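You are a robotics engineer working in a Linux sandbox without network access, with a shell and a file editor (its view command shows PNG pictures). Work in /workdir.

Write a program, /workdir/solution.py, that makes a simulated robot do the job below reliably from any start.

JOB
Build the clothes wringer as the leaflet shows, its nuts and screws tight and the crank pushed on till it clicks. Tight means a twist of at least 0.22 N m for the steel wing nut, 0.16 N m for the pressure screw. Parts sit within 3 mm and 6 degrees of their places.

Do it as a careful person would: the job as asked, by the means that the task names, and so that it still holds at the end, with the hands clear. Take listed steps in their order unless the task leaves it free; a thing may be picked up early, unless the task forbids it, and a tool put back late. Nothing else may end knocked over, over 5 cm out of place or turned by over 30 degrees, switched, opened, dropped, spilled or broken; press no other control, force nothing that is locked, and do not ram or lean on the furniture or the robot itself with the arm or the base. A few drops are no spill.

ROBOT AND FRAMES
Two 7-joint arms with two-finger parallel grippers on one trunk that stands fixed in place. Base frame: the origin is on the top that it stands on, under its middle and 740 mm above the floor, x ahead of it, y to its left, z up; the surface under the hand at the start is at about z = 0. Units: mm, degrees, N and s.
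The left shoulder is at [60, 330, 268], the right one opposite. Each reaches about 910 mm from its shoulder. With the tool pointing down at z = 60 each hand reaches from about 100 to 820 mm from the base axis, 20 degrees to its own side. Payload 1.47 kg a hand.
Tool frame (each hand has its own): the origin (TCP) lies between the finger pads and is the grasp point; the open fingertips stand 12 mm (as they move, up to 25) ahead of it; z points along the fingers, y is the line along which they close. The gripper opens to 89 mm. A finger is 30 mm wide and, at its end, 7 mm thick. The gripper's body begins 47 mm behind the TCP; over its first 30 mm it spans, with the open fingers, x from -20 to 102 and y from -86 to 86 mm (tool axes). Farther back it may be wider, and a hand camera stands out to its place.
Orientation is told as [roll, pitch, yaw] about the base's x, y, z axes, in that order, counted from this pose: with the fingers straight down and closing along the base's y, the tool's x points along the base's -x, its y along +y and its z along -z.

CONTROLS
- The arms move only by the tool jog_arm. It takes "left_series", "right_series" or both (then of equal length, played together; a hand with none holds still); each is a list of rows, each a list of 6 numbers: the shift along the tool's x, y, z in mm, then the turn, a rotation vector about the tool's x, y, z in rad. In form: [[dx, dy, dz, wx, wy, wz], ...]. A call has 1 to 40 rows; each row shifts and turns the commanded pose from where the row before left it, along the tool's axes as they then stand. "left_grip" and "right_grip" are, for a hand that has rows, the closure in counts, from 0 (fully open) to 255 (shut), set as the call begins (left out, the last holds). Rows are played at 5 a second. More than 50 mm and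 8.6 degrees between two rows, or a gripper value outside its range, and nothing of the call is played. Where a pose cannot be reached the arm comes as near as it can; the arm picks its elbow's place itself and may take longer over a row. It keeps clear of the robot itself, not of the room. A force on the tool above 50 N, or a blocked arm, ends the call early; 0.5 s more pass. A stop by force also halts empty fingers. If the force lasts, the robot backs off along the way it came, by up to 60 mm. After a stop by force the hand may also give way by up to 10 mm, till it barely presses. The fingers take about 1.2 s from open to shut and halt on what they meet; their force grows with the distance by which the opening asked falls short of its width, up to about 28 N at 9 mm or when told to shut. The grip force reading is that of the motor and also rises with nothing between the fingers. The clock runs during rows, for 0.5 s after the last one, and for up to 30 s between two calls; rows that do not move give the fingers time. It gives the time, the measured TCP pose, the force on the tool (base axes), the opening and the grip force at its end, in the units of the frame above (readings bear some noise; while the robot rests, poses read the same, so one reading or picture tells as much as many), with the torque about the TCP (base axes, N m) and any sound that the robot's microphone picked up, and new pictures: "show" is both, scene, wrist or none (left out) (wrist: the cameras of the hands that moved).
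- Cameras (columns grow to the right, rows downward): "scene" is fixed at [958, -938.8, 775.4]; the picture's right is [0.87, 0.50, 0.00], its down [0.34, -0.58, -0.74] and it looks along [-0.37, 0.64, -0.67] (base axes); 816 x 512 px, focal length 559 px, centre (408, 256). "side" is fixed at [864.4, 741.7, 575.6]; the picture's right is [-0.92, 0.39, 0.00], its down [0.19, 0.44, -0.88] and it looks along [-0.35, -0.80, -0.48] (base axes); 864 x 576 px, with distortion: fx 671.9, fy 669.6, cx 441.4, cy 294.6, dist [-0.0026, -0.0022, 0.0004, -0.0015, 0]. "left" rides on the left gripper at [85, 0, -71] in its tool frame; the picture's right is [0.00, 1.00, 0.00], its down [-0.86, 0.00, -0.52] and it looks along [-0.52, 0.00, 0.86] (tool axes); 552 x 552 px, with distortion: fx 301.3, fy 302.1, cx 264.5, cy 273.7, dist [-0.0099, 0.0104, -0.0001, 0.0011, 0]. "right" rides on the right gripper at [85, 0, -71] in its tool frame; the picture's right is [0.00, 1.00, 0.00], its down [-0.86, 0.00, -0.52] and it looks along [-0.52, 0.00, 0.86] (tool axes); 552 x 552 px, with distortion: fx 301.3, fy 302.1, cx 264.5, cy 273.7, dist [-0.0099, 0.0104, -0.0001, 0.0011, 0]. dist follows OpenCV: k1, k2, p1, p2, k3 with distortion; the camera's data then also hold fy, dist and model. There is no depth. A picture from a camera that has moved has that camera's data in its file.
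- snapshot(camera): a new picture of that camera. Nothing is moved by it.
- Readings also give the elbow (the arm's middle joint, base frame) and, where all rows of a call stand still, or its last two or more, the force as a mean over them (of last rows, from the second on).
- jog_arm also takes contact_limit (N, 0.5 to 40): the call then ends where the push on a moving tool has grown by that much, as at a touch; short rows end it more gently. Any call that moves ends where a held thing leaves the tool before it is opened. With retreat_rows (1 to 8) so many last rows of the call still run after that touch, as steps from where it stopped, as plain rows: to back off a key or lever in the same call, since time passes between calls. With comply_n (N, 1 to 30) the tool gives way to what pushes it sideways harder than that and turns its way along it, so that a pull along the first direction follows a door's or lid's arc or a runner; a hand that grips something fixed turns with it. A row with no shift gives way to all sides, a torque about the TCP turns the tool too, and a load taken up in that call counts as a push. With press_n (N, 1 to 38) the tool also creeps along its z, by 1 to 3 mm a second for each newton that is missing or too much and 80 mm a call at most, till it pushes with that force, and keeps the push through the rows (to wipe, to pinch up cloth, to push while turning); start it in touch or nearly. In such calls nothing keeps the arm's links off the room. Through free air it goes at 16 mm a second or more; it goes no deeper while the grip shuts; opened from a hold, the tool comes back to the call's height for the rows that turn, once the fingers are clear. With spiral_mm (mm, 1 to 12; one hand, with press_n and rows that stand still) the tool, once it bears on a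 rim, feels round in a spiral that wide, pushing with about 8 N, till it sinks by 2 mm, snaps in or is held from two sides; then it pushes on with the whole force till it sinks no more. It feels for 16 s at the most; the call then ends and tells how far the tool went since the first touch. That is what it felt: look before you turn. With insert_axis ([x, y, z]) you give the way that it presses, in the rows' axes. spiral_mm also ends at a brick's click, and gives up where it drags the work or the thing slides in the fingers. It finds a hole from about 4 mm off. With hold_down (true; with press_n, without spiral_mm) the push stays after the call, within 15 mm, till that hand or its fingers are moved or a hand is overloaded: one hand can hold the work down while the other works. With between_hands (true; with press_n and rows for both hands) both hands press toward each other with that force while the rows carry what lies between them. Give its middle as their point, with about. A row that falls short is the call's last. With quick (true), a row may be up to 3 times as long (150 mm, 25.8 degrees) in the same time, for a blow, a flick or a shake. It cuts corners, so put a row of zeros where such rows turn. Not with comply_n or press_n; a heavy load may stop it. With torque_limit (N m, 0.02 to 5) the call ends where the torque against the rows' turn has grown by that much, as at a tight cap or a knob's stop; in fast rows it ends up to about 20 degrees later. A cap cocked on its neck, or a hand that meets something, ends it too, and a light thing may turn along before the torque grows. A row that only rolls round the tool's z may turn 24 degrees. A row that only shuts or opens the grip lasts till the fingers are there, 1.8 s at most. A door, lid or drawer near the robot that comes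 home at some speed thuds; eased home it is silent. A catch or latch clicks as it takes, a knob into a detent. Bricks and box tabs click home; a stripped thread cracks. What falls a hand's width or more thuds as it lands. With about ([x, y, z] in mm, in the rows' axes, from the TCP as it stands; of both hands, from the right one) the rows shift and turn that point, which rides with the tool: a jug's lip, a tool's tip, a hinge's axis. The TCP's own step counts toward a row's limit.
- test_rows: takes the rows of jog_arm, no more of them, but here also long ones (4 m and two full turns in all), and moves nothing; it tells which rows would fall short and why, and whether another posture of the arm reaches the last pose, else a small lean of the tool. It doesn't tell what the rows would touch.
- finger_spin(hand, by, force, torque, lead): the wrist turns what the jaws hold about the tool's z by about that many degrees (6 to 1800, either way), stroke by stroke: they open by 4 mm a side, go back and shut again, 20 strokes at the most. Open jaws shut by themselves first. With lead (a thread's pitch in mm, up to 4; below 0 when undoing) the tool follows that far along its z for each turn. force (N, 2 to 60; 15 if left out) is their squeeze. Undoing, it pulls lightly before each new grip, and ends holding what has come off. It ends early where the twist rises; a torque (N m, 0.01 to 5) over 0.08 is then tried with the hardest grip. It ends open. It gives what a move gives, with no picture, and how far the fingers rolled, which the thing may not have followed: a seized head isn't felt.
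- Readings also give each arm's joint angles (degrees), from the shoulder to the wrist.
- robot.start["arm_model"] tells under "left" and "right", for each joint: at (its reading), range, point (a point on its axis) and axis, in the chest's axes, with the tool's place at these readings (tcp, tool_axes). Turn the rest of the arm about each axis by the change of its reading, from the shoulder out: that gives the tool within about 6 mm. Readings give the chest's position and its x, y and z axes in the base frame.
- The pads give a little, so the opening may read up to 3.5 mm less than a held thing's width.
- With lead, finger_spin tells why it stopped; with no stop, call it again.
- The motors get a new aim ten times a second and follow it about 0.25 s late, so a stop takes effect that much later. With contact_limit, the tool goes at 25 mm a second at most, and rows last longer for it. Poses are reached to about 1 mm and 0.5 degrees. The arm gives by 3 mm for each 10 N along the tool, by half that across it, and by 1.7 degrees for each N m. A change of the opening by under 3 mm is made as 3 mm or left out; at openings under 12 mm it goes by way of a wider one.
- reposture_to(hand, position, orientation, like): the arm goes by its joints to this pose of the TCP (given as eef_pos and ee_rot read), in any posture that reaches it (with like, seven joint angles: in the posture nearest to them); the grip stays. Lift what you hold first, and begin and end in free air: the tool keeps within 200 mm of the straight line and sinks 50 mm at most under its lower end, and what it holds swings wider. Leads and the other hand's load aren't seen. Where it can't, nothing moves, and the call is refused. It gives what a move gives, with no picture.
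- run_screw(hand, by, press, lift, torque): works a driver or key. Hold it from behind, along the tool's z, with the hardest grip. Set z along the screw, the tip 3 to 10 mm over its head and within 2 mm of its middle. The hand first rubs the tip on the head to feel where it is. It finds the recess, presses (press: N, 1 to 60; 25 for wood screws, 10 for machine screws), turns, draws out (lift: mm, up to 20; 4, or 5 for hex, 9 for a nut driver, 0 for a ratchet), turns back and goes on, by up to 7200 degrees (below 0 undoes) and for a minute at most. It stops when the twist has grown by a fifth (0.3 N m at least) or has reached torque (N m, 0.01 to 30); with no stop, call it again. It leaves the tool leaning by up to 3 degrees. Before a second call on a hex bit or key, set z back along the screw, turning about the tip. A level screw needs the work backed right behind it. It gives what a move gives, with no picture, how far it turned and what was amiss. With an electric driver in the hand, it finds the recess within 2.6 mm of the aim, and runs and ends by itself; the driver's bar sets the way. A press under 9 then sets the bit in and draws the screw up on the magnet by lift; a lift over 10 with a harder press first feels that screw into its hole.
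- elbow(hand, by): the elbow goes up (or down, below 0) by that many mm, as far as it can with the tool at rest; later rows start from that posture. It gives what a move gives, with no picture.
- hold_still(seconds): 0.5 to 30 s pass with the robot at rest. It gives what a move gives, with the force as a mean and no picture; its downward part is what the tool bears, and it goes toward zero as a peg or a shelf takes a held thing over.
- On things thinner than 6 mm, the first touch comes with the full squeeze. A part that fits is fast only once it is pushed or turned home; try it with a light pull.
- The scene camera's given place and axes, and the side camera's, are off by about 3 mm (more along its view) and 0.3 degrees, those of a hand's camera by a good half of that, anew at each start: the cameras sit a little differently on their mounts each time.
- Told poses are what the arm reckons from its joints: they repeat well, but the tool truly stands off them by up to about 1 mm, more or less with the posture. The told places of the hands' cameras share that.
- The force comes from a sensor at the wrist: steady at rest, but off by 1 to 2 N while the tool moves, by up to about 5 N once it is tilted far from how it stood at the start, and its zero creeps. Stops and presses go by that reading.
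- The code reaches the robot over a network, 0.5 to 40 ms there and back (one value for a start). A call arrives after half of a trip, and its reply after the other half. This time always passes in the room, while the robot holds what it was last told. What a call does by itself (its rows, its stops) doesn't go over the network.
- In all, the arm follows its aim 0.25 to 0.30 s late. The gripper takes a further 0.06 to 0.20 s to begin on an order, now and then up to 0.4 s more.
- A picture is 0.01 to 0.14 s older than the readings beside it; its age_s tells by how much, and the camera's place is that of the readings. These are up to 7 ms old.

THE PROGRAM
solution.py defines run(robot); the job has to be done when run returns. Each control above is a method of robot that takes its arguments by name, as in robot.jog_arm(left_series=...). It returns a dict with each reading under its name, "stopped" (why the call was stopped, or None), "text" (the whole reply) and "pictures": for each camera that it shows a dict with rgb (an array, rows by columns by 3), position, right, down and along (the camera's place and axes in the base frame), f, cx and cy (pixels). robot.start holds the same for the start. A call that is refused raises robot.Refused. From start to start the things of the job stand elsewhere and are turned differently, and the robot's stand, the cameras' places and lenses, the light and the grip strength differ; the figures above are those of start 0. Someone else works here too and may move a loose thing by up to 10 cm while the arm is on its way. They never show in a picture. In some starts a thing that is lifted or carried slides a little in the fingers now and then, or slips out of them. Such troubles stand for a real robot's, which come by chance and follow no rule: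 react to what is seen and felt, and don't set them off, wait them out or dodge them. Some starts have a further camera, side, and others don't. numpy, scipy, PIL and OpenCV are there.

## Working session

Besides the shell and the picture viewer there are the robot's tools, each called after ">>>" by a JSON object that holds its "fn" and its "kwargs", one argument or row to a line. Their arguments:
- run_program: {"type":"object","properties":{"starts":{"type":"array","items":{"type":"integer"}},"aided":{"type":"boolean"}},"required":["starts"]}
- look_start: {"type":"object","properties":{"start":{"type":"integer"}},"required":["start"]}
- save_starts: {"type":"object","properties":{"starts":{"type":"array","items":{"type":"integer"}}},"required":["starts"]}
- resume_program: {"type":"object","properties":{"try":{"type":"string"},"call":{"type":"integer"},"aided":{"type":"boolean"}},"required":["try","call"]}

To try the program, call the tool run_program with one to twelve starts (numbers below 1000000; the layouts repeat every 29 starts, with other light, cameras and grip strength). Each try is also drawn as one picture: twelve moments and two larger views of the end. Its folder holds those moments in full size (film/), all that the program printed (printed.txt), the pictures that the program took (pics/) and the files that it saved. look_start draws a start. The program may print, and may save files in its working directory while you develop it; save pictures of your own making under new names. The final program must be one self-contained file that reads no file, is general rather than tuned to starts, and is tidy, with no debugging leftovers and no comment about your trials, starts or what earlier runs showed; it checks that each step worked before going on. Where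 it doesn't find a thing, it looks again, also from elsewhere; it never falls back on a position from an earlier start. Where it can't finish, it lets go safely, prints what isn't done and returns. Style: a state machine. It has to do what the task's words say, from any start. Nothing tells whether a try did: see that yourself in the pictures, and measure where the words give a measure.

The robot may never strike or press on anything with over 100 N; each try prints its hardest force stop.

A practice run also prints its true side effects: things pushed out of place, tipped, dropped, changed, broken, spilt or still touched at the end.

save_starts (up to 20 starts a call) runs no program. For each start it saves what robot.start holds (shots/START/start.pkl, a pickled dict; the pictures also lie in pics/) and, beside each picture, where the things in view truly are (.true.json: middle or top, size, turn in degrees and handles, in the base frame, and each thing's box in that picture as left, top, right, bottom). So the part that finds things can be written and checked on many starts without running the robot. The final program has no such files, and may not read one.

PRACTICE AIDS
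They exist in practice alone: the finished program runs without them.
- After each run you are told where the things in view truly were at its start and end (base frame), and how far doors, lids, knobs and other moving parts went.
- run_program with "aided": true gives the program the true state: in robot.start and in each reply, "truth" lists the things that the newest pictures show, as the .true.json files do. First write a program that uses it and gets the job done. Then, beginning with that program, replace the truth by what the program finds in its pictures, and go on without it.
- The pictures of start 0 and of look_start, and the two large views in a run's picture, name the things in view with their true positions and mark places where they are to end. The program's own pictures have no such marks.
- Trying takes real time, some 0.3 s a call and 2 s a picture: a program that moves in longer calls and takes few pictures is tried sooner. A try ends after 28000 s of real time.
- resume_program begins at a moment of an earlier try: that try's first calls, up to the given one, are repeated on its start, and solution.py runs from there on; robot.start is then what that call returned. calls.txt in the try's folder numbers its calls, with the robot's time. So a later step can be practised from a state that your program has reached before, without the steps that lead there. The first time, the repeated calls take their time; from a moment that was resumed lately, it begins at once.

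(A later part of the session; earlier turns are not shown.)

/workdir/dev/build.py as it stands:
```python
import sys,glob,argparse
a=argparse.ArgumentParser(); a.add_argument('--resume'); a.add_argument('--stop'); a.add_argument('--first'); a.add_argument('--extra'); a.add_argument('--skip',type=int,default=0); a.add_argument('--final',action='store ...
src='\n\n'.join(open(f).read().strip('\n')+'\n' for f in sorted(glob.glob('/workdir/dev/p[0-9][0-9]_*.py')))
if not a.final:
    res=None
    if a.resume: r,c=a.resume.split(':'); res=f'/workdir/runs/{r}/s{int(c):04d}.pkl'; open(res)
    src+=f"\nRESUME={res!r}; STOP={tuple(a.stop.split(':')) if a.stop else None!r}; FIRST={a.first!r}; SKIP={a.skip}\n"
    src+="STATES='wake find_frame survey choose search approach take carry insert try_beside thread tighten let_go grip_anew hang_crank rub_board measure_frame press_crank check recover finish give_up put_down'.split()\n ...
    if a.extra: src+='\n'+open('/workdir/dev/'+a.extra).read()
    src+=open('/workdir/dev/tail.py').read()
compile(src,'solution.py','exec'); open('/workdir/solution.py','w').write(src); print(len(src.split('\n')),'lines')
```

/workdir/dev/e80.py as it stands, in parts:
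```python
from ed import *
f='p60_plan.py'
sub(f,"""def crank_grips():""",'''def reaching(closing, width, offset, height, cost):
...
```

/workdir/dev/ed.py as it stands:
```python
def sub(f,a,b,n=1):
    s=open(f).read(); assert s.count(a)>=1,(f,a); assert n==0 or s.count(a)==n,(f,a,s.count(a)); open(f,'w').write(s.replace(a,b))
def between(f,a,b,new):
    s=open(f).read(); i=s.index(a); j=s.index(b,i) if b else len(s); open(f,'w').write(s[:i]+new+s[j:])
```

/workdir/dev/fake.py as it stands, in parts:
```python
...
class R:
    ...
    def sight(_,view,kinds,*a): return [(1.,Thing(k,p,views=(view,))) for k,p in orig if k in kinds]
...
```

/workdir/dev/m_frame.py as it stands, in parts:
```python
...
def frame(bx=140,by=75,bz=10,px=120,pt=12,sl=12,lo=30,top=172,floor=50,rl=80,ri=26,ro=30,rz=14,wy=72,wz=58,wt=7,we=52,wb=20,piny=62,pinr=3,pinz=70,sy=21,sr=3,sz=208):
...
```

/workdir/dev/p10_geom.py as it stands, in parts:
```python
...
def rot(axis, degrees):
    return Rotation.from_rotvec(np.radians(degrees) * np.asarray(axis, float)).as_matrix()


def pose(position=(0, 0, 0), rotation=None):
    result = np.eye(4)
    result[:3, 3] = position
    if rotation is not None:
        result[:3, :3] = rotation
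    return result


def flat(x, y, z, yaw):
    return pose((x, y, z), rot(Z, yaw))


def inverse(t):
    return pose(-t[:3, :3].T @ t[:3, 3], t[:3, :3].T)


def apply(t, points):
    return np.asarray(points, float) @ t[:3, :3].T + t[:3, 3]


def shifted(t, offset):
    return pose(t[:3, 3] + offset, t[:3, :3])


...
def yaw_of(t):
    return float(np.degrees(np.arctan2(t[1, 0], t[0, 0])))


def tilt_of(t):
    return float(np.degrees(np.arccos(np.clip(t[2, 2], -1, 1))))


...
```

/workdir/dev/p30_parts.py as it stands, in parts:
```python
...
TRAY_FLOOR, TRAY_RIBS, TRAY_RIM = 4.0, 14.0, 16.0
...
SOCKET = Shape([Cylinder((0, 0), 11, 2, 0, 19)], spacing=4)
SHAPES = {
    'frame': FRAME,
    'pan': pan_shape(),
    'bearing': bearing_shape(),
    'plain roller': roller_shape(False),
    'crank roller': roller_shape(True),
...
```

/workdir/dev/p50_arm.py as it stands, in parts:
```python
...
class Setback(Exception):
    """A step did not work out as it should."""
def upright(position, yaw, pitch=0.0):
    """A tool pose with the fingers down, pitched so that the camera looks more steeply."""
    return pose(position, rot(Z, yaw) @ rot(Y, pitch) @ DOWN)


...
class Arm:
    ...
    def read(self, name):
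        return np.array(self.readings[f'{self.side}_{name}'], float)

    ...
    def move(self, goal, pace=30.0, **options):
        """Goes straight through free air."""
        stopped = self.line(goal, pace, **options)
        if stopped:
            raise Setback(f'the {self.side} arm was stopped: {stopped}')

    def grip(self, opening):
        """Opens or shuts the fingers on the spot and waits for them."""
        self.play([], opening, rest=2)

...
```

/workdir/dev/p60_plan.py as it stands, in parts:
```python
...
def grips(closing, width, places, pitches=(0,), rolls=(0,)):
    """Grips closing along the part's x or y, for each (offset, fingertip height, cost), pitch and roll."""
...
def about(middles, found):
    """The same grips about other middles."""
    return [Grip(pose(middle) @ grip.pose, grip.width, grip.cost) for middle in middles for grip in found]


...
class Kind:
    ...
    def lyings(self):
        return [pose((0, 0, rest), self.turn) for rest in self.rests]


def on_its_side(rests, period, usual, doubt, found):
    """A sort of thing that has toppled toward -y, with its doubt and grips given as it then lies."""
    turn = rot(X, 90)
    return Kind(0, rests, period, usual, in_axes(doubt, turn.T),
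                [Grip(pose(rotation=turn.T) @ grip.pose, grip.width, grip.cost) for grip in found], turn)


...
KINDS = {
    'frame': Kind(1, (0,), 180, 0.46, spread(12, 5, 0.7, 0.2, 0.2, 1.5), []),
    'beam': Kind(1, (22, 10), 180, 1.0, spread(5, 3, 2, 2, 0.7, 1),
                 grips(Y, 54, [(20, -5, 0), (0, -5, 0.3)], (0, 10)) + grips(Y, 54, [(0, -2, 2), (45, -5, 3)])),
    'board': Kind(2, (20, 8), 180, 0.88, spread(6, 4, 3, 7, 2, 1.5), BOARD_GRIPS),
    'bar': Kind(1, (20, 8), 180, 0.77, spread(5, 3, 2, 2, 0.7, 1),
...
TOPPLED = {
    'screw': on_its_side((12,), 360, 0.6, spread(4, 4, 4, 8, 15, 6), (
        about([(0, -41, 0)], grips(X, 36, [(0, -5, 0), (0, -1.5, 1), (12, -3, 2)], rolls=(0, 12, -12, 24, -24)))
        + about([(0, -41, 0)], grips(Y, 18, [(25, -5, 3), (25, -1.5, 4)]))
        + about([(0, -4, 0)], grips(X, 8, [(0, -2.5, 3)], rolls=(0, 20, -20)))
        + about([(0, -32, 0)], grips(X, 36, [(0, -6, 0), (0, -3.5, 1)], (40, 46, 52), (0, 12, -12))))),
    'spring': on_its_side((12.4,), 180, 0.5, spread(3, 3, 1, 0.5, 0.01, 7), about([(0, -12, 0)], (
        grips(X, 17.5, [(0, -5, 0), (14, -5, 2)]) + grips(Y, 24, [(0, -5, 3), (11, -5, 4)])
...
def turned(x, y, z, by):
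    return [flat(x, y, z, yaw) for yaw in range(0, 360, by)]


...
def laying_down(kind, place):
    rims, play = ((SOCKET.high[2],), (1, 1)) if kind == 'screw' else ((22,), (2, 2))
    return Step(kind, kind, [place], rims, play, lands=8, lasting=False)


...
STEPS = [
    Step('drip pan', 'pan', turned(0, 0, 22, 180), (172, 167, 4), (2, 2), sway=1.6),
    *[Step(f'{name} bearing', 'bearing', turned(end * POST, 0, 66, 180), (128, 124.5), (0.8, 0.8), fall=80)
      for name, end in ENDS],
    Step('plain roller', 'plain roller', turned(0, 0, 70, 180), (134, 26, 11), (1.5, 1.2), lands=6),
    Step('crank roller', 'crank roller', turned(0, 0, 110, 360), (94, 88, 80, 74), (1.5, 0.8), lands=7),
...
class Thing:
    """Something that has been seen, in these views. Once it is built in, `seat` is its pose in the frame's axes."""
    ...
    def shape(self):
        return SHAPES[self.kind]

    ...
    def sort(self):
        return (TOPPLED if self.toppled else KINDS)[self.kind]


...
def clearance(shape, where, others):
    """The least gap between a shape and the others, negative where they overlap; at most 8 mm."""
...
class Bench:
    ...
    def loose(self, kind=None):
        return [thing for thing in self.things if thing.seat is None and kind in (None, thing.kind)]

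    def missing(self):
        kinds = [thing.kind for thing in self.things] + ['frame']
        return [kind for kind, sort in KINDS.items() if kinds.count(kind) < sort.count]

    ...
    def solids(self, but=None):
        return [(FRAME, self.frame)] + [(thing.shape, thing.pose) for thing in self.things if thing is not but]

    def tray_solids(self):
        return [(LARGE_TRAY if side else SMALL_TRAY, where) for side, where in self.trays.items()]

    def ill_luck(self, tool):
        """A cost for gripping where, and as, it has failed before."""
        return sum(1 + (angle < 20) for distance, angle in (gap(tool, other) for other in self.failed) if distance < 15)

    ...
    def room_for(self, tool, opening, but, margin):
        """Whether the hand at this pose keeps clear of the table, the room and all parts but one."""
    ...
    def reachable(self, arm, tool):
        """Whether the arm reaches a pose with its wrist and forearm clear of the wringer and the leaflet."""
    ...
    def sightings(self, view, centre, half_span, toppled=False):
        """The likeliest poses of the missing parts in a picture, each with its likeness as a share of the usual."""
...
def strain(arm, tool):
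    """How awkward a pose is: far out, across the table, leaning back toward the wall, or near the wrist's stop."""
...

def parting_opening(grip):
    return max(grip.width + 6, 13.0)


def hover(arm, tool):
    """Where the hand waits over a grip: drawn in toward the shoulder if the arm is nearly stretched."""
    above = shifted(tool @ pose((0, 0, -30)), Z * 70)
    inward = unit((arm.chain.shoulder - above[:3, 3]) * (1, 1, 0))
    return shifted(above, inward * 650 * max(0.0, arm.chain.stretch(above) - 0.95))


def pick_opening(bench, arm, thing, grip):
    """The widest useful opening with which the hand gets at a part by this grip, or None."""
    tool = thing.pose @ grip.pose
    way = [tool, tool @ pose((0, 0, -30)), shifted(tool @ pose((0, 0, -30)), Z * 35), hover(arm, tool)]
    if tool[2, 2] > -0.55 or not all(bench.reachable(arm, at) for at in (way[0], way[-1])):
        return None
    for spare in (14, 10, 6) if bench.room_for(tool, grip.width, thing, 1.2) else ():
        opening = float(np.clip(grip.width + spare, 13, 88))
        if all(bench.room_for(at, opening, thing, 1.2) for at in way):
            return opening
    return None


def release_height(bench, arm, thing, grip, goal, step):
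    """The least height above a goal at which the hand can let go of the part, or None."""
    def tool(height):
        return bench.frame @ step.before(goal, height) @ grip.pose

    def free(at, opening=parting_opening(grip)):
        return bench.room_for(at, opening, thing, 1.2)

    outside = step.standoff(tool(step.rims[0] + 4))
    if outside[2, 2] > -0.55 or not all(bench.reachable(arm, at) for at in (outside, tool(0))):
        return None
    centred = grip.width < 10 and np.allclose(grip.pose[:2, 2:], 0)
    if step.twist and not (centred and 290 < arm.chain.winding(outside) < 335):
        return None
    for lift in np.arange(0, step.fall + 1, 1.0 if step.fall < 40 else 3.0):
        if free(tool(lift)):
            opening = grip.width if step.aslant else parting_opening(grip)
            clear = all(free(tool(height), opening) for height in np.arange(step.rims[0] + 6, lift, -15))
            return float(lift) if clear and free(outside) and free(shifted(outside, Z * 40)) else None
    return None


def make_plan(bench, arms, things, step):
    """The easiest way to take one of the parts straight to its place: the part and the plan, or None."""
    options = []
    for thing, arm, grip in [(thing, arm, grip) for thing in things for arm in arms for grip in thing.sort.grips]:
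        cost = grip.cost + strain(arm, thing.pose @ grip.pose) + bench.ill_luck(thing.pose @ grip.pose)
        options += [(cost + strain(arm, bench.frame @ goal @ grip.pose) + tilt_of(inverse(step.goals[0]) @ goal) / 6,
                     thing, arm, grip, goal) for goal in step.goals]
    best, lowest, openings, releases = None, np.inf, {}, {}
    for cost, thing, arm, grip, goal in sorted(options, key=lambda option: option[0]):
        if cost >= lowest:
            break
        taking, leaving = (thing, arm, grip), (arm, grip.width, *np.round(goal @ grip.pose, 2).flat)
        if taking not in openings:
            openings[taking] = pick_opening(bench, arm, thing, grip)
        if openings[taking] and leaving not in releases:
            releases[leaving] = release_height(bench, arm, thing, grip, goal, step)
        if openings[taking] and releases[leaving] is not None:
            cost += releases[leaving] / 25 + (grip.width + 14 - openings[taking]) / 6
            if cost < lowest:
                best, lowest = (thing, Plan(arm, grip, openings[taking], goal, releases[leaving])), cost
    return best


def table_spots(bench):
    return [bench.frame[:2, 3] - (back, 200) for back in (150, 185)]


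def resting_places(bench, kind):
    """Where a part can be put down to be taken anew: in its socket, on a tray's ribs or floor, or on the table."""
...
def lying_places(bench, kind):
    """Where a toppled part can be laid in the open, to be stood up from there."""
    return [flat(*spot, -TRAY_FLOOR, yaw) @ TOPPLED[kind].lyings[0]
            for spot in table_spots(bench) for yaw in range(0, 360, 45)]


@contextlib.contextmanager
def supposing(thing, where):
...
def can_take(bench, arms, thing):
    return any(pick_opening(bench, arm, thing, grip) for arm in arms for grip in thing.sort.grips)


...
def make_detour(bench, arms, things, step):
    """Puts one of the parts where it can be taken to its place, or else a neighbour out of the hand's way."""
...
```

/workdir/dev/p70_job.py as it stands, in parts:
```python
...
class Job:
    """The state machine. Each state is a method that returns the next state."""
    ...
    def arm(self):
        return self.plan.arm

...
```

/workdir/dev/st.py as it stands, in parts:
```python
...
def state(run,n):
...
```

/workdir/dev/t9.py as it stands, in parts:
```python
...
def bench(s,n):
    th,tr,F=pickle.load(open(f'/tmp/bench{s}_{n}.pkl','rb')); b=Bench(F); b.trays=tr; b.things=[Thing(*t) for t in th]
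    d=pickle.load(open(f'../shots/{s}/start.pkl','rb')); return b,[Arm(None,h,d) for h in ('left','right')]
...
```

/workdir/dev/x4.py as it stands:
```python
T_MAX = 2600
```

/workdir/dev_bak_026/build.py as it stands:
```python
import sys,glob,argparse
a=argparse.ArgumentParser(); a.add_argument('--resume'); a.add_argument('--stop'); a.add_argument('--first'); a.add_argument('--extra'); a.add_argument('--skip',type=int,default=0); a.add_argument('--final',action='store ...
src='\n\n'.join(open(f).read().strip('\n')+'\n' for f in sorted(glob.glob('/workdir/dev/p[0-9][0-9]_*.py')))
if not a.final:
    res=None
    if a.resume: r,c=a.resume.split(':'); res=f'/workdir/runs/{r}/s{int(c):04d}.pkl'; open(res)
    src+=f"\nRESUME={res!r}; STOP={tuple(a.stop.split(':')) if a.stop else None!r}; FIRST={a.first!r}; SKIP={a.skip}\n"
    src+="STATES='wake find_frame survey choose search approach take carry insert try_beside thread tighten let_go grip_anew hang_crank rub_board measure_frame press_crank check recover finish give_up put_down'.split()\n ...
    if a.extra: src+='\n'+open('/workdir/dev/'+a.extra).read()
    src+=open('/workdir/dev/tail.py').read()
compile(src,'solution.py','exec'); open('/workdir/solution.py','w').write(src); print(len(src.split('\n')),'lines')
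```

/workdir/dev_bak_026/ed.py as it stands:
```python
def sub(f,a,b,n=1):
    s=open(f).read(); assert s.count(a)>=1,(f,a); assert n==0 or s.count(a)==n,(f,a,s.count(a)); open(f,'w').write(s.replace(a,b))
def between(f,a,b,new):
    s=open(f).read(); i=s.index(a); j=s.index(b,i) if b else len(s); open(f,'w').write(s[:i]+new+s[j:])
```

```bash
cd /workdir/dev && python - <<'E'
from ed import *
sub('p60_plan.py',"on_its_side((12,), 360, 0.6,","on_its_side((12,), 360, 0.55,")
sub('p60_plan.py',"on_its_side((12.4,), 180, 0.5,","on_its_side((12.4,), 180, 0.42,")
E
cat > t81.py <<'E'
from st import *
import st,re,sys
st.view=lambda *a:None
kind=sys.argv[1]; N=int(sys.argv[2]); rng=np.random.default_rng(int(sys.argv[3]) if len(sys.argv)>3 else 0)
runs=[d.split('/')[-1] for d in sorted(glob.glob('/workdir/runs/02[46]_start*'))]
def at(run,name):
    for l in open(f'/workdir/runs/{run}/log.txt'):
        m=re.match(r'\[(\d+) t=\d+ r=\d+\] (\w+): (.*)',l)
        if m and m[2] in('choose',) and name in m[3]: return int(m[1])
ok=0
for i in range(N):
    run=runs[rng.integers(len(runs))]; name=rng.choice(['right','left'])+' '+('spring' if kind=='spring' else 'pressure screw')
    n=at(run,name)
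    if n is None: continue
    j=state(run,n); b=j.bench; b.sockets=[t.pose for t in state(run,at(run,'right bearing')).bench.loose('screw')]
    step=next(s for s in STEPS if s.name==name); th=b.loose(kind)[0]; p=th.pose[:3,3]
    for o in b.loose(kind)[1:]: o.seat=inverse(b.frame)@o.pose
    while True:
        roll=rng.choice([0,20,-20]) if kind=='screw' else 0
        w=flat(*(p[:2]+rng.normal(size=2)*25),0,rng.uniform(0,360))@pose(rotation=rot(X,90+(0 if kind=='spring' else -9 if roll else 13))@rot(Z,roll))
        w=shifted(w,Z*(4-apply(w,th.shape.corners)[:,2].min()))
        if clearance(th.shape,shifted(w,Z*.3),b.solids(th)+b.tray_solids()+[(SOCKET,s) for s in b.sockets])>0: break
    th.pose=w; out=[]; t=time.time()
    for k in range(5):
        f=make_plan(b,j.arms,[th],step)
        if f: out.append('DONE'+(' direct' if th.toppled else '')); ok+=1; break
        f=make_detour(b,j.arms,[th],step)
        if not f: out.append('FAIL take=%s'%can_take(b,j.arms,th)); break
        s,t2,pl=f; tool=t2.pose@pl.grip.pose; t2.pose=b.frame@pl.goal; tool2=t2.pose@pl.grip.pose
        out.append('%s %s w%.0f lean %.0f->%.0f %s %s'%(pl.arm.side[0],t2.kind,pl.grip.width,180-tilt_of(tool),180-tilt_of(tool2),'lie' if t2.toppled else 'up',t2.pose[:2,3].round()))
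    print(run[4:],w[:2,3].round(),'dir %.0f'%np.degrees(np.arctan2(w[1,2],w[0,2])),'%.0fs'%(time.time()-t),' | '.join(out),flush=True)
print(ok,N)
E
(timeout 280 python t81.py spring 16 > /tmp/a.txt 2>&1 &) ; timeout 280 python t81.py screw 16; cat /tmp/a.txt
```

```text
start132 [ 643. -271.] dir -45 27s FAIL take=True
start30 [ 610. -262.] dir 31 2s FAIL take=False
start42 [ 612. -304.] dir -7 11s r screw w36 lean 13->0 lie [ 301. -419.] | r screw w36 lean 40->50 up [ 601. -261.] | DONE
start127 [ 610. -306.] dir -6 13s FAIL take=True
start133 [ 586. -302.] dir 24 2s FAIL take=False
start35 [ 590. -354.] dir -159 17s r screw w36 lean 22->0 lie [ 300. -413.] | r screw w36 lean 40->50 up [ 611. -257.] | DONE
start138 [ 659. -275.] dir 105 2s r screw w36 lean 32->50 up [ 600. -257.] | DONE
start119 [ 630. -216.] dir 102 88s r screw w36 lean 27->40 lie [ 268. -406.] | r screw w36 lean 46->44 up [ 609. -246.] | DONE
start125 [ 626. -256.] dir -59 35s r screw w36 lean 27->40 lie [ 258. -418.] | r screw w36 lean 46->44 up [ 600. -260.] | DONE
start119 [ 587. -209.] dir 2 18s FAIL take=True
start42 [ 610. -241.] dir 53 6s r screw w36 lean 32->50 up [ 601. -261.] | DONE
start138 [ 613. -255.] dir 26 16s r screw w18 lean 22->0 lie [ 303. -402.] | r screw w36 lean 40->50 up [ 600. -257.] | DONE
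start138 [ 652. -324.] dir 77 20s r screw w18 lean 22->0 lie [ 303. -402.] | r screw w36 lean 40->50 up [ 600. -257.] | DONE
start120 [ 579. -210.] dir -20 2s FAIL take=False
start42 [ 635. -263.] dir -34 10s r screw w18 lean 22->0 lie [ 301. -419.] | r screw w36 lean 40->50 up [ 601. -261.] | DONE
start132 [ 668. -195.] dir -84 45s FAIL take=True
start39 [ 670. -178.] dir 173 17s FAIL take=True
start121 [ 628. -224.] dir -89 11s FAIL take=True
start54 [ 648. -211.] dir 18 11s FAIL take=True
start56 [ 654. -183.] dir 151 33s FAIL take=True
start116 [ 642. -181.] dir 144 15s FAIL take=True
start132 [ 666. -215.] dir 170 51s FAIL take=True
start132 [ 709. -177.] dir 32 21s FAIL take=True
start127 [ 673. -181.] dir 134 13s FAIL take=True
start31 [ 686. -193.] dir -4 12s FAIL take=True
start130 [ 657. -211.] dir -19 14s FAIL take=True
start138 [ 646. -197.] dir 152 14s FAIL take=True
start133 [ 661. -191.] dir 69 10s FAIL take=True
```

```bash
cd /workdir/dev && cat > t82.py <<'E'
exec(open('t81.py').read().split('ok=0')[0])
for run in ('026_start132','026_start127','024_start31'):
    name='right '+('spring' if kind=='spring' else 'pressure screw')
    j=state(run,at(run,name)); b=j.bench; b.sockets=[t.pose for t in state(run,at(run,'right bearing')).bench.loose('screw')]
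    th=b.loose(kind)[0]; arm=j.right; print(run,b.frame[:2,3])
    G=[g for g in TOPPLED[kind].grips if g.pose[2,2]<-.5 and abs(g.pose[2,1])<.1]
    for place in lying_places(b,kind):
        th.pose=place; o=[]
        for g in G:
            tool=place@g.pose
            if tool[2,2]>-.55: continue
            o.append('%d%s:%d%d%d%d'%(180-tilt_of(tool),'u' if tool[2,0]>0 else 'd',b.reachable(arm,tool),b.reachable(arm,hover(arm,tool)),b.room_for(tool,g.width,th,1.2),bool(pick_opening(b,arm,th,g))))
        print(place[:2,3].round(),'dir %.0f'%np.degrees(np.arctan2(place[1,2],place[0,2])),o[:8])
    for place in resting_places(b,kind)[:40:1]:
        step=laying_down(kind,inverse(b.frame)@place); o=[]
        for g in G:
            tool=place@g.pose
            o.append('%d%s:%d%d%d'%(180-tilt_of(tool),'u' if tool[2,0]>0 else 'd',b.reachable(arm,tool),b.room_for(tool,parting_opening(g),th,1.2),release_height(b,arm,th,g,step.goals[0],step) is not None))
        print('  up',place[:3,3].round(),round(yaw_of(place)),o[:8])
    break
E
python t82.py spring 1
```

```text
026_start132 [ 467.91 -211.52]
[ 318. -412.] dir -90 ['54u:0110', '54d:1100']
[ 318. -412.] dir -45 ['54u:0000', '54d:1100']
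[ 318. -412.] dir -0 ['54u:0000', '54d:1100']
[ 318. -412.] dir 45 ['54u:0100', '54d:0100']
[ 318. -412.] dir 90 ['54u:0110', '54d:1100']
[ 318. -412.] dir 135 ['54u:0000', '54d:0000']
[ 318. -412.] dir 180 ['54u:0010', '54d:0000']
[ 318. -412.] dir -135 ['54u:0110', '54d:1100']
[ 283. -412.] dir -90 ['54u:0110', '54d:1100']
[ 283. -412.] dir -45 ['54u:0010', '54d:1100']
[ 283. -412.] dir -0 ['54u:0010', '54d:1100']
[ 283. -412.] dir 45 ['54u:0100', '54d:0100']
[ 283. -412.] dir 90 ['54u:0100', '54d:1100']
[ 283. -412.] dir 135 ['54u:0000', '54d:0000']
[ 283. -412.] dir 180 ['54u:0010', '54d:0000']
[ 283. -412.] dir -135 ['54u:0110', '54d:1100']
  up [ 537. -579.    4.] -173 ['35d:111', '35u:111']
  up [ 537. -579.    4.] -83 ['35d:111', '35u:111']
  up [ 537. -579.    4.] 7 ['35d:111', '35u:111']
  up [ 537. -579.    4.] 97 ['35d:111', '35u:111']
  up [ 492. -584.    4.] -173 ['35d:111', '35u:111']
  up [ 492. -584.    4.] -83 ['35d:111', '35u:111']
  up [ 492. -584.    4.] 7 ['35d:111', '35u:111']
  up [ 492. -584.    4.] 97 ['35d:111', '35u:111']
  up [ 581. -573.    4.] -173 ['35d:111', '35u:111']
  up [ 581. -573.    4.] -83 ['35d:010', '35u:010']
  up [ 581. -573.    4.] 7 ['35d:111', '35u:111']
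  up [ 581. -573.    4.] 97 ['35d:111', '35u:111']
  up [ 527. -501.    4.] -173 ['35d:100', '35u:111']
  up [ 527. -501.    4.] -83 ['35d:111', '35u:010']
  up [ 527. -501.    4.] 7 ['35d:100', '35u:100']
  up [ 527. -501.    4.] 97 ['35d:010', '35u:010']
  up [ 482. -507.    4.] -173 ['35d:100', '35u:111']
  up [ 482. -507.    4.] -83 ['35d:111', '35u:010']
  up [ 482. -507.    4.] 7 ['35d:100', '35u:100']
  up [ 482. -507.    4.] 97 ['35d:010', '35u:010']
  up [ 571. -496.    4.] -173 ['35d:100', '35u:111']
  up [ 571. -496.    4.] -83 ['35d:010', '35u:010']
  up [ 571. -496.    4.] 7 ['35d:110', '35u:111']
  up [ 571. -496.    4.] 97 ['35d:010', '35u:010']
  up [532. 133.   4.] 1 ['35d:000', '35u:000']
  up [532. 133.   4.] 91 ['35d:100', '35u:100']
  up [532. 133.   4.] -179 ['35d:000', '35u:000']
  up [532. 133.   4.] -89 ['35d:000', '35u:000']
  up [577. 134.   4.] 1 ['35d:000', '35u:000']
  up [577. 134.   4.] 91 ['35d:100', '35u:100']
  up [577. 134.   4.] -179 ['35d:000', '35u:000']
  up [577. 134.   4.] -89 ['35d:000', '35u:000']
  up [487. 132.   4.] 1 ['35d:000', '35u:000']
  up [487. 132.   4.] 91 ['35d:100', '35u:100']
  up [487. 132.   4.] -179 ['35d:000', '35u:000']
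  up [487. 132.   4.] -89 ['35d:000', '35u:000']
  up [533.  55.   4.] 1 ['35d:000', '35u:000']
  up [533.  55.   4.] 91 ['35d:100', '35u:100']
  up [533.  55.   4.] -179 ['35d:000', '35u:000']
  up [533.  55.   4.] -89 ['35d:000', '35u:000']
```

```bash
cd /workdir/dev && cat > t83.py <<'E'
exec(open('t81.py').read().split('ok=0')[0])
run='026_start132'; j=state(run,at(run,'right spring')); b=j.bench; arm=j.right
print(arm.chain.limits.T, {k:(v[:2,3].round(),round(yaw_of(v))) for k,v in b.trays.items()})
for lean in (55,50,45,35,-35,-45):
  print('lean',lean)
  for x,y in ((300,-410),(380,-410),(450,-550),(530,-550),(600,-550),(640,-250),(700,-450)):
    o=''
    for yaw in range(0,360,15):
        tool=upright((x,y,25),yaw,lean)
        o+='#' if b.reachable(arm,tool) and b.reachable(arm,hover(arm,tool)) else '+' if b.reachable(arm,tool) else '.'
    print('  ',x,y,o, upright((x,y,25),0,lean)[:3,[0,2]].T.round(2).tolist() if x==300 else '')
E
python t83.py spring 1
```

```text
[[-175. -116. -175.   -3. -175.  -95. -175.]
 [ 175.  118.  175.  181.  175.  178.  175.]] {1: (array([532.,  95.]), 1), 0: (array([ 641., -215.]), 5), -1: (array([ 532., -541.]), -173)}
lean 55
   300 -410 ........................ [[-0.57, 0.0, 0.82], [-0.82, 0.0, -0.57]]
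   380 -410 .....##.........####.... 
   450 -550 .###..........######.... 
   530 -550 ..###..#......#####..... 
   600 -550 ....##.#......####...... 
   640 -250 ......##.#.......###.... 
   700 -450 ......###......##....... 
lean 50
   300 -410 ........................ [[-0.64, 0.0, 0.77], [-0.77, 0.0, -0.64]]
   380 -410 ......##.......#####.... 
   450 -550 .######.......######.... 
   530 -550 ..######......######.... 
   600 -550 ....####......####...... 
   640 -250 ......##.#.......###.... 
   700 -450 ......###.....####...... 
lean 45
   300 -410 ....###........+##...... [[-0.71, 0.0, 0.71], [-0.71, 0.0, -0.71]]
   380 -410 ....####.......#####.... 
   450 -550 .#######......######.... 
   530 -550 .#######......#######... 
   600 -550 ...######....######..... 
   640 -250 .....######......####... 
   700 -450 ......####....####...... 
lean 35
   300 -410 ...####.........####.... [[-0.82, 0.0, 0.57], [-0.57, 0.0, -0.82]]
   380 -410 ..#######.....#######... 
   450 -550 .#######.....#######.... 
   530 -550 .########....########... 
   600 -550 ..#######....#######.... 
   640 -250 ....#######.......####.. 
   700 -450 .....#####...#####...... 
lean -35
   300 -410 ....###############..... [[-0.82, 0.0, -0.57], [0.57, 0.0, -0.82]]
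   380 -410 ..###################... 
   450 -550 .###################.... 
   530 -550 .####################... 
   600 -550 .#######......#######... 
   640 -250 ......####......#######. 
   700 -450 .#####...........#####.. 
lean -45
   300 -410 ...+#########.#####..... [[-0.71, 0.0, -0.71], [0.71, 0.0, -0.71]]
   380 -410 ...###########..####.... 
   450 -550 ..##################.... 
   530 -550 ..#######....#######.... 
   600 -550 .######........######... 
   640 -250 .....####........######. 
   700 -450 ..####............####.. 
```

```bash
cd /workdir/dev && python - <<'E'
from ed import *
between('p60_plan.py',"def table_spots(","@contextlib",'''def open_spots(bench, size):
    """Level poses on the large trays' floors, if a part of this size fits there, and on the table."""
    floors = [tray @ pose((x, y, TRAY_FLOOR)) for side, tray in sorted(bench.trays.items()) if side and size < 150
              for y in (38, -40) for x in ((0, 45, -45) if size < 60 else (0,))]
    return floors + [flat(*(bench.frame[:2, 3] - (back, 200)), 0, 0) for back in (150, 185)]


def resting_places(bench, kind):
    """Where a part can be put down to be taken anew: in its socket, on a tray's ribs, or in the open."""
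    if kind == 'screw':
        return [socket @ turn for socket in bench.sockets for turn in turned(0, 0, 0, 30)]
    shape = SHAPES[kind]
    foot, size = pose(-np.r_[(shape.low + shape.high)[:2] / 2, shape.low[2]]), np.ptp(shape.corners)
    yaws = (90, 270) if size > 150 else range(0, 360 if kind in TOPPLED else KINDS[kind].period, 90)
    places = [tray @ flat(0, y, TRAY_RIBS, yaw) for side, tray in sorted(bench.trays.items()) if side and kind == 'board'
              for y in ((37, -32) if side > 0 else (100,)) for yaw in (0, 180)]
    places += [spot @ flat(0, 0, 0, yaw) for spot in open_spots(bench, size) for yaw in yaws]
    return [place @ foot for place in places if clearance(shape, shifted(place @ foot, Z), bench.tray_solids()) > 0]


def lying_places(bench, kind):
    """Where a toppled part can be laid in the open, to be stood up from there."""
    return [spot @ turn @ TOPPLED[kind].lyings[0]
            for spot in open_spots(bench, 60) for turn in turned(0, 0, -TRAY_FLOOR, 30)]


''')
sub('p60_plan.py',"""    if outside[2, 2] > -0.55 or not all(bench.reachable""","""    if not all(bench.reachable""")
sub('p60_plan.py',"""    if tool[2, 2] > -0.55 or not all(""","""    if not downward(tool) or not all(""")
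sub('p60_plan.py',"""def parting_opening(grip):""","""def downward(tool):
    return tool[2, 2] < -0.55


def parting_opening(grip):""")
between('p60_plan.py',"    options = []\n    for thing, arm, grip in [","    best, lowest",'''    options = []
    for thing, grip in [(thing, grip) for thing in things for grip in thing.sort.grips]:
        tool, goals = thing.pose @ grip.pose, [goal for goal in step.goals if downward(goal @ grip.pose)]
        for arm in arms if goals and downward(tool) else ():
            cost = grip.cost + strain(arm, tool) + bench.ill_luck(tool)
            options += [(cost + strain(arm, bench.frame @ goal @ grip.pose) + tilt_of(inverse(step.goals[0]) @ goal) / 6,
                         thing, arm, grip, goal) for goal in goals]
''')
E
(timeout 400 python t81.py spring 16 > /tmp/a.txt 2>&1 &) ; timeout 400 python t81.py screw 16; sleep 20; cat /tmp/a.txt
```

```text
start132 [ 643. -271.] dir -45 4s r screw w36 lean 13->0 lie [ 527. -501.] | r screw w36 lean 52->38 up [ 617. -268.] | DONE
start30 [ 610. -262.] dir 31 1s FAIL take=False
start42 [ 612. -304.] dir -7 3s r screw w36 lean 13->0 lie [ 537. -564.] | r screw w36 lean 40->50 up [ 601. -261.] | DONE
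start127 [ 610. -306.] dir -6 23s FAIL take=True
start133 [ 586. -302.] dir 24 1s FAIL take=False
start35 [ 590. -354.] dir -159 14s r screw w36 lean 22->0 lie [ 519. -494.] | r screw w36 lean 52->38 up [ 611. -257.] | DONE
start138 [ 659. -275.] dir 105 1s r screw w36 lean 38->44 up [ 600. -257.] | DONE
start119 [ 630. -216.] dir 102 12s r screw w36 lean 13->0 lie [ 535. -565.] | r screw w36 lean 40->50 up [ 609. -246.] | DONE
start125 [ 626. -256.] dir -59 11s r screw w36 lean 27->40 lie [534.  58.] | r screw w36 lean 52->38 up [ 600. -260.] | DONE
start119 [ 587. -209.] dir 2 36s FAIL take=True
start42 [ 610. -241.] dir 53 1s r screw w36 lean 32->50 up [ 601. -261.] | DONE
start138 [ 613. -255.] dir 26 4s r screw w36 lean 12->12 lie [ 525. -554.] | r screw w36 lean 40->50 up [ 600. -257.] | DONE
start138 [ 652. -324.] dir 77 3s r screw w18 lean 22->0 lie [ 525. -554.] | r screw w36 lean 40->50 up [ 600. -257.] | DONE
start120 [ 579. -210.] dir -20 1s FAIL take=False
start42 [ 635. -263.] dir -34 4s r screw w18 lean 22->0 lie [ 539. -486.] | r screw w36 lean 40->50 up [ 601. -261.] | DONE
start56 [ 624. -248.] dir 43 3s r screw w36 lean 12->12 lie [ 519. -571.] | r screw w36 lean 40->50 up [ 597. -268.] | DONE
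11 16
start132 [ 668. -195.] dir -84 9s r spring w18 lean 0->0 lie [ 527. -501.] | r spring w18 lean 55->35 up [ 537. -579.] | DONE
start39 [ 670. -178.] dir 173 8s r spring w18 lean 0->0 lie [ 527. -572.] | r spring w18 lean 55->35 up [ 527. -572.] | DONE
start121 [ 628. -224.] dir -89 8s r spring w18 lean 0->0 lie [ 531. -562.] | r spring w18 lean 55->35 up [ 531. -562.] | DONE
start54 [ 648. -211.] dir 18 7s r spring w18 lean 0->0 lie [ 515. -570.] | r spring w18 lean 55->35 up [ 515. -570.] | DONE
start56 [ 654. -183.] dir 151 15s r spring w18 lean 0->0 lie [ 519. -493.] | r spring w18 lean 55->35 up [ 519. -571.] | DONE
start116 [ 642. -181.] dir 144 14s r spring w24 lean 0->0 lie [ 524. -512.] | r spring w18 lean 55->35 up [ 524. -512.] | DONE
start132 [ 666. -215.] dir 170 14s r spring w18 lean 0->0 lie [ 527. -501.] | r spring w18 lean 55->35 up [ 537. -579.] | DONE
start132 [ 709. -177.] dir 32 7s r spring w18 lean 0->0 lie [ 537. -579.] | r spring w18 lean 55->35 up [ 537. -579.] | DONE
start127 [ 673. -181.] dir 134 11s r spring w18 lean 0->0 lie [ 524. -563.] | r spring w18 lean 55->35 up [ 524. -563.] | DONE
start31 [ 686. -193.] dir -4 11s r spring w18 lean 0->0 lie [ 525. -563.] | r spring w18 lean 55->35 up [ 525. -563.] | DONE
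start130 [ 657. -211.] dir -19 11s r spring w18 lean 0->0 lie [ 525. -563.] | r spring w18 lean 55->35 up [ 525. -563.] | DONE
start138 [ 646. -197.] dir 152 12s r spring w18 lean 0->0 lie [ 526. -476.] | r spring w18 lean 55->35 up [ 525. -554.] | DONE
start133 [ 661. -191.] dir 69 7s r spring w18 lean 0->0 lie [ 505. -565.] | r spring w18 lean 55->35 up [ 505. -565.] | DONE
start56 [ 662. -233.] dir 59 8s r spring w24 lean 0->0 lie [ 519. -571.] | r spring w18 lean 55->35 up [ 519. -571.] | DONE
```

```bash
cd /workdir/dev && python - <<'E'
from ed import *
sub('p60_plan.py',"rims, play, lands=8, lasting=False)","rims, play, lands=8, fall=6 * (tilt_of(place) > 45), lasting=False)")
sub('p60_plan.py',"""        + about([(0, -4, 0)], grips(X, 8, [(0, -2.5, 3)], rolls=(0, 20, -20)))
""","""        + about([(0, -25, 0)], grips(Y, 50, [(0, -4, 3), (10, -4, 4)]))
        + about([(0, -5, 0), (0, 2, 0)], grips(X, 8, [(0, -2, 3)], (0, 12), (0, 20, -20)))
""")
E
cat > x2.py <<'E'
import os
START = int(os.getcwd().split('start')[-1].split('_')[0]) if 'start' in os.getcwd() else 0
T_MAX = 800
DROPS = list({0: ['screw'] * 3, 1: ['screw'] * 3, 2: ['screw'] * 3, 3: ['spring'] * 3, 4: ['spring'] * 3, 5: ['nut', 'nut', 'bearing', 'bearing', 'saddle', 'saddle']}[START % 6])
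RNG = np.random.default_rng(START)
HOOK = {}
def EXTRA(job): pass
def _next(s):
    if not DROPS: s.todo = []; return
    kind = DROPS[0]; s.todo = [next(t for t in STEPS if t.kind == kind)]
    for o in s.bench.loose(kind)[1:]: o.seat = inverse(s.bench.frame) @ o.pose
_choose = Job.choose
def _ch(s):
    if s.frame_known and not HOOK.get('begun'): HOOK['begun'] = True; _next(s)
    return _choose(s)
Job.choose = _ch
_carry = Job.carry
def _ca(s):
    if not s.step.lasting: return _carry(s)
    arm = s.arm
    if HOOK.get('dropped'): print('RECOVERED', s.step.kind)
    s.setbacks, s.searches, s.last_seen, s.bench.doubted, s.bench.failed = 0, 0, None, [], []
    if not DROPS or DROPS[0] != s.step.kind:
        HOOK['dropped'] = False
        s.plan.goal, s.plan.release = inverse(s.bench.frame) @ s.thing.pose, 0.0
        s.step = laying_down(s.step.kind, s.plan.goal); _next(s)
        return _carry(s)
    DROPS.pop(0); HOOK['dropped'] = True
    off = np.r_[RNG.normal(size=2) * 7, RNG.uniform(5, 45)]
    arm.move(shifted(arm.aim, off) @ pose(rotation=rot(Y, RNG.uniform(-1, 1) * 22)), pace=15)
    print('DROP', s.step.kind, off)
    arm.grip(s.plan.grip.width + 8)
    raise Setback('dropped')
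Job.carry = _ca
_finish = Job.finish
def _fi(s):
    kind = s.todo[0].kind if s.todo else None
    while DROPS and DROPS[0] == kind: DROPS.pop(0)
    if DROPS and not any(a.load for a in s.arms):
        print('GIVEN UP', kind); HOOK['dropped'] = False
        s.setbacks, s.searches, s.last_seen, s.bench.doubted, s.bench.failed = 0, 0, None, [], []
        _next(s); return s.choose
    return _finish(s)
Job.finish = _fi
E
tail -32 tail.py; cat fake.py | head -80; (timeout 300 python t81.py screw 24 5 > /tmp/a.txt 2>&1 &) ; python build.py --extra x4.py && timeout 280 python fake.py 1 | tail -5; sleep 100; cat /tmp/a.txt
```

```text
    setattr(Job, name, g)
for _n in STATES: _wrap(_n) if hasattr(Job, _n) else None
def run(robot):
    import contextlib
    with open('log.txt', 'w', buffering=1) as log, contextlib.redirect_stdout(log): _run(robot)
    print(open('log.txt').read().strip().split('\n')[-1])
def _run(robot):
    DEV['t0'] = time.time()
    r = _Robot(robot); first = None
    if RESUME:
        _unplain.m = {}; raw = pickle.load(open(RESUME, 'rb')); d = _unplain(raw)
        r.start = {**d['readings'], **robot.start}; DEV['calls'] = d['calls']
    job = Job(r)
    if RESUME:
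        for k, v in d['job'].items():
            if isinstance(v, tuple) and v and isinstance(v[0], str) and v[0] in ('Plan', 'Way'):
                o = object.__new__(globals()[v[0]]); vars(o).update(v[2], arm=getattr(job, v[1])); v = o
            setattr(job, k, v)
        job.todo = [s for s in STEPS if s.name in d['todo']]
        if job.step and job.step.lasting and job.todo and job.step.name == job.todo[0].name: job.step = job.todo[0]
        if job.way: job.way.step = job.step
        for a in job.arms:
            vars(a).update(d['arms'][a.side]); a.load = a.load and (SHAPES[a.load[0]], a.load[1])
        Job.wake = lambda s: getattr(s, FIRST or d['state'])
    try:
        if 'EXTRA' in globals(): EXTRA(job)
        job.run()
    except Exception:
        traceback.print_exc(file=__import__('sys').stdout)
    pickle.dump(DEV.get('fits', []), open('fits.pkl', 'wb'))
    pickle.dump(DEV.get('lag', []), open('lag.pkl', 'wb')); pickle.dump(DEV.get('elbow', []), open('elbow.pkl', 'wb'))
    print('END', DEV.get('state'), 'calls', DEV['calls'], 't', DEV.get('t'), 'real', round(time.time() - DEV['t0']))
"""kinematic dry run with saved pictures only for exceptions in the code"""
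import sys,os,pickle,numpy as np
s=int(sys.argv[1]); P=float((sys.argv+[1e-9])[2]); np.random.seed(int((sys.argv+[0,0])[3])); os.makedirs(f'/tmp/fake_start{s}',exist_ok=True); os.chdir(f'/tmp/fake_start{s}')
G={'__name__':'sol'}; exec(compile(open('/workdir/solution.py').read(),'solution.py','exec'),G); globals().update({k:v for k,v in G.items() if not k.startswith('__')})
d=pickle.load(open(f'/workdir/shots/{s}/start.pkl','rb'))
class R:
    class Refused(Exception): pass
    start=d
    def __init__(s): s.r={k:v for k,v in d.items() if k!='pictures'}; s.p={h:Arm(None,h,d).pose for h in('left','right')}; s.r['t']=0
    def out(s):
        for h,p in s.p.items(): s.r[h+'_eef_pos']=p[:3,3]; s.r[h+'_ee_rot']=Rotation.from_matrix(p[:3,:3]@DOWN).as_euler('xyz',degrees=True)
        st=G['DEV'].get('state',('',))[0]
        for h in s.p:
            s.r[h+'_ft_force']=np.array([0,0,-4.*(st=='thread')]); s.r[h+'_wrist_torque']=np.array([0,0,.5*(st=='tighten' and np.random.rand()<.15)]); s.r[h+'_elbow']=[0,0,900]
        return dict(s.r,stopped=None,text='heard: snap' if st=='press_crank' and np.random.rand()<.2 else '')
    def jog_arm(s,**k):
        for h in s.p:
            for r in k.get(h+'_series',[]):
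                a=np.degrees(np.linalg.norm(r[3:])); assert np.linalg.norm(r[:3])<=50 and (a<=8.6 or a<=24 and np.linalg.norm(r[:5])<1e-4),r
                s.p[h]=s.p[h]@twist(np.array(r)); s.r['t']+=.2
            if h+'_grip' in k:
                w=np.interp(-k[h+'_grip'],[-255,-245,-230,-210,-180,-150,-120,-90,-60,-30,0],(0,3.2,7.6,16,26,36.8,46.8,58,68,78.8,88.8))
                s.r[h+'_grip_width']=(w if G['DEV']['state'][0]!='take' else 0) or (JOB[0].plan.grip.width if G['DEV']['state'][0]!='press_crank' else 0)
        s.r['t']+=.5; o=s.out(); u=np.random.rand()/P
        if u<.3: o['stopped']='the arm was blocked'
        elif u<.6:
            o['stopped']='the held thing left the tool'
            for h in s.p:
                if h+'_series' in k: s.r[h+'_grip_width']=o[h+'_grip_width']=0.
        elif u<2 and 'contact_limit' in k: o['stopped']="the force changed by as much as was asked; on the row's line"
        elif u<2.1 and u>2: raise s.Refused('no')
        return o
    def elbow(s,**k): return s.out()
    def reposture_to(s,hand,position,orientation,like): s.p[hand]=pose(position,Rotation.from_euler('xyz',orientation,degrees=True).as_matrix()@DOWN); return s.out()
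    def snapshot(s,camera):
        c=s.p[camera]@CAMERA; return dict(pictures={camera:dict(d['pictures'][camera],position=c[:3,3],right=c[:3,0],down=c[:3,1],along=c[:3,2])})
JOB=[]
def ff(self):
    JOB.append(self); S=pickle.load(open(f'/workdir/runs/009_start{s}/shots.pkl','rb')); t=[t for t in S[0]['truth0'] if t['name']=='wringer frame'][0]
    F=flat(*t['centre'][:2],0,t['yaw']%180); b=self.bench=Bench(); b.set_frame(F); self.frame_known=self.surveyed=True; sg=[]
    for i,c in ((2,(520,F[1,3]+330)),(3,(520,F[1,3]-330)),(4,(630,F[1,3]))):
        v=View(S[i]['pic'],88,np.eye(4),np.eye(4)); v.no=0; b.add_tray(v,{2:1,3:-1,4:0}[i],c); sg+=b.sightings(v,b.missing(),c,200)
    b.take_in(sg); orig=[(t.kind,t.pose) for t in b.things]
    def sight(_,view,kinds,*a): return [(1.,Thing(k,p,views=(view,))) for k,p in orig if k in kinds]
    G['Bench'].sightings=sight
    G['track']=lambda v,sh,g,*a:(g,1. if np.random.rand()>3*P else .1); G['_refine']=lambda v,sh,w,p,d,o=(),r=():w; G['likeness']=lambda *a:1.
    return self.choose
G['Job'].find_frame=ff; G['Way'].holds_fast=lambda s:np.random.rand()>10*P;
G['run'](R())
2353 lines
END ('wake', 'drip pan') calls 4 t 3.2000000000000006 real 0
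start123 [ 565. -229.] dir -136 10s r screw w18 lean 22->0 lie [ 550. -391.] | r screw w36 lean 40->50 up [ 603. -163.] | DONE
start47 [ 617. -307.] dir 25 5s r screw w36 lean 13->0 lie [ 530. -575.] | r screw w36 lean 40->50 up [ 599. -257.] | DONE
start116 [ 618. -289.] dir 51 2s r screw w36 lean 32->50 up [ 603. -280.] | DONE
start54 [ 607. -263.] dir -64 2s FAIL take=False
start130 [ 661. -247.] dir 71 2s r screw w8 lean 24->20 lie [ 525. -563.] | r screw w36 lean 40->50 up [ 618. -255.] | DONE
start47 [ 600. -230.] dir 74 8s r screw w36 lean 13->0 lie [ 530. -575.] | r screw w36 lean 46->44 up [ 599. -257.] | DONE
start30 [ 617. -256.] dir -17 10s r screw w36 lean 12->12 lie [ 295. -377.] | r screw w36 lean 40->50 up [ 606. -218.] | DONE
start144 [ 625. -252.] dir 42 3s r screw w36 lean 13->0 lie [ 525. -564.] | r screw w36 lean 40->50 up [ 622. -269.] | DONE
start120 [ 593. -303.] dir 4 1s FAIL take=False
start30 [ 583. -151.] dir -21 6s r screw w8 lean 13->0 lie [ 531. -439.] | r screw w36 lean 40->50 up [ 606. -218.] | DONE
start120 [ 615. -293.] dir 9 5s r screw w36 lean 12->12 lie [ 529. -571.] | r screw w36 lean 40->50 up [ 602. -259.] | DONE
start116 [ 635. -246.] dir 60 2s r screw w36 lean 32->50 up [ 605. -221.] | DONE
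start30 [ 638. -185.] dir 50 2s r screw w18 lean 22->0 lie [ 531. -517.] | r screw w36 lean 46->44 up [ 606. -218.] | DONE
start39 [ 605. -301.] dir 44 2s FAIL take=False
start48 [ 633. -260.] dir -7 4s r screw w36 lean 12->12 lie [ 516. -579.] | r screw w36 lean 40->50 up [ 606. -254.] | DONE
start54 [ 618. -240.] dir -34 2s r screw w36 lean 32->50 up [ 600. -252.] | DONE
start116 [ 626. -247.] dir 30 4s r screw w36 lean 10->24 lie [ 524. -512.] | r screw w36 lean 40->50 up [ 605. -221.] | DONE
start125 [ 629. -280.] dir 42 3s r screw w36 lean 13->0 lie [ 535. -553.] | r screw w36 lean 40->50 up [ 600. -260.] | DONE
start48 [ 625. -257.] dir 24 3s r screw w36 lean 12->12 lie [ 516. -579.] | r screw w36 lean 40->50 up [ 606. -254.] | DONE
start119 [ 631. -287.] dir 73 5s r screw w8 lean 13->0 lie [ 535. -565.] | r screw w36 lean 40->50 up [ 613. -307.] | DONE
start54 [ 613. -238.] dir 97 2s r screw w36 lean 43->38 up [ 600. -252.] | DONE
start42 [ 624. -238.] dir 58 4s r screw w36 lean 13->0 lie [ 537. -564.] | r screw w36 lean 40->50 up [ 601. -261.] | DONE
19 24
```

```bash
cd /workdir/dev && python - <<'E'
from ed import *
sub('fake.py',"b.sightings(v,b.missing(),c,200)","b.sightings(v,c,200)")
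sub('fake.py',"def sight(_,view,kinds,*a): return [(1.,Thing(k,p,views=(view,))) for k,p in orig if k in kinds]","b.sockets=[t.pose for t in b.loose('screw')]\n    def sight(_,view,*a,**kw): return [(1.,Thing(k,p,views=(view,))) for k,p in orig if k in _.missing()]")
E
timeout 280 python fake.py 1 | tail -5; grep -c Setback /tmp/fake_start1/log.txt;  python build.py --extra x2.py && timeout 280 python fake.py 1 | tail -3; grep -E "DROP|RECOV|GIVEN|Error|Trace" /tmp/fake_start1/log.txt
```

```text
END ('finish', None) calls 502 t 886.900000000051 real 42
0
2396 lines
END ('finish', None) calls 65 t 91.80000000000055 real 27
DROP screw [ 2.42  5.75 10.77]
RECOVERED screw
DROP screw [ 6.34  3.12 38.11]
RECOVERED screw
DROP screw [ 2.55  2.06 35.14]
RECOVERED screw
```

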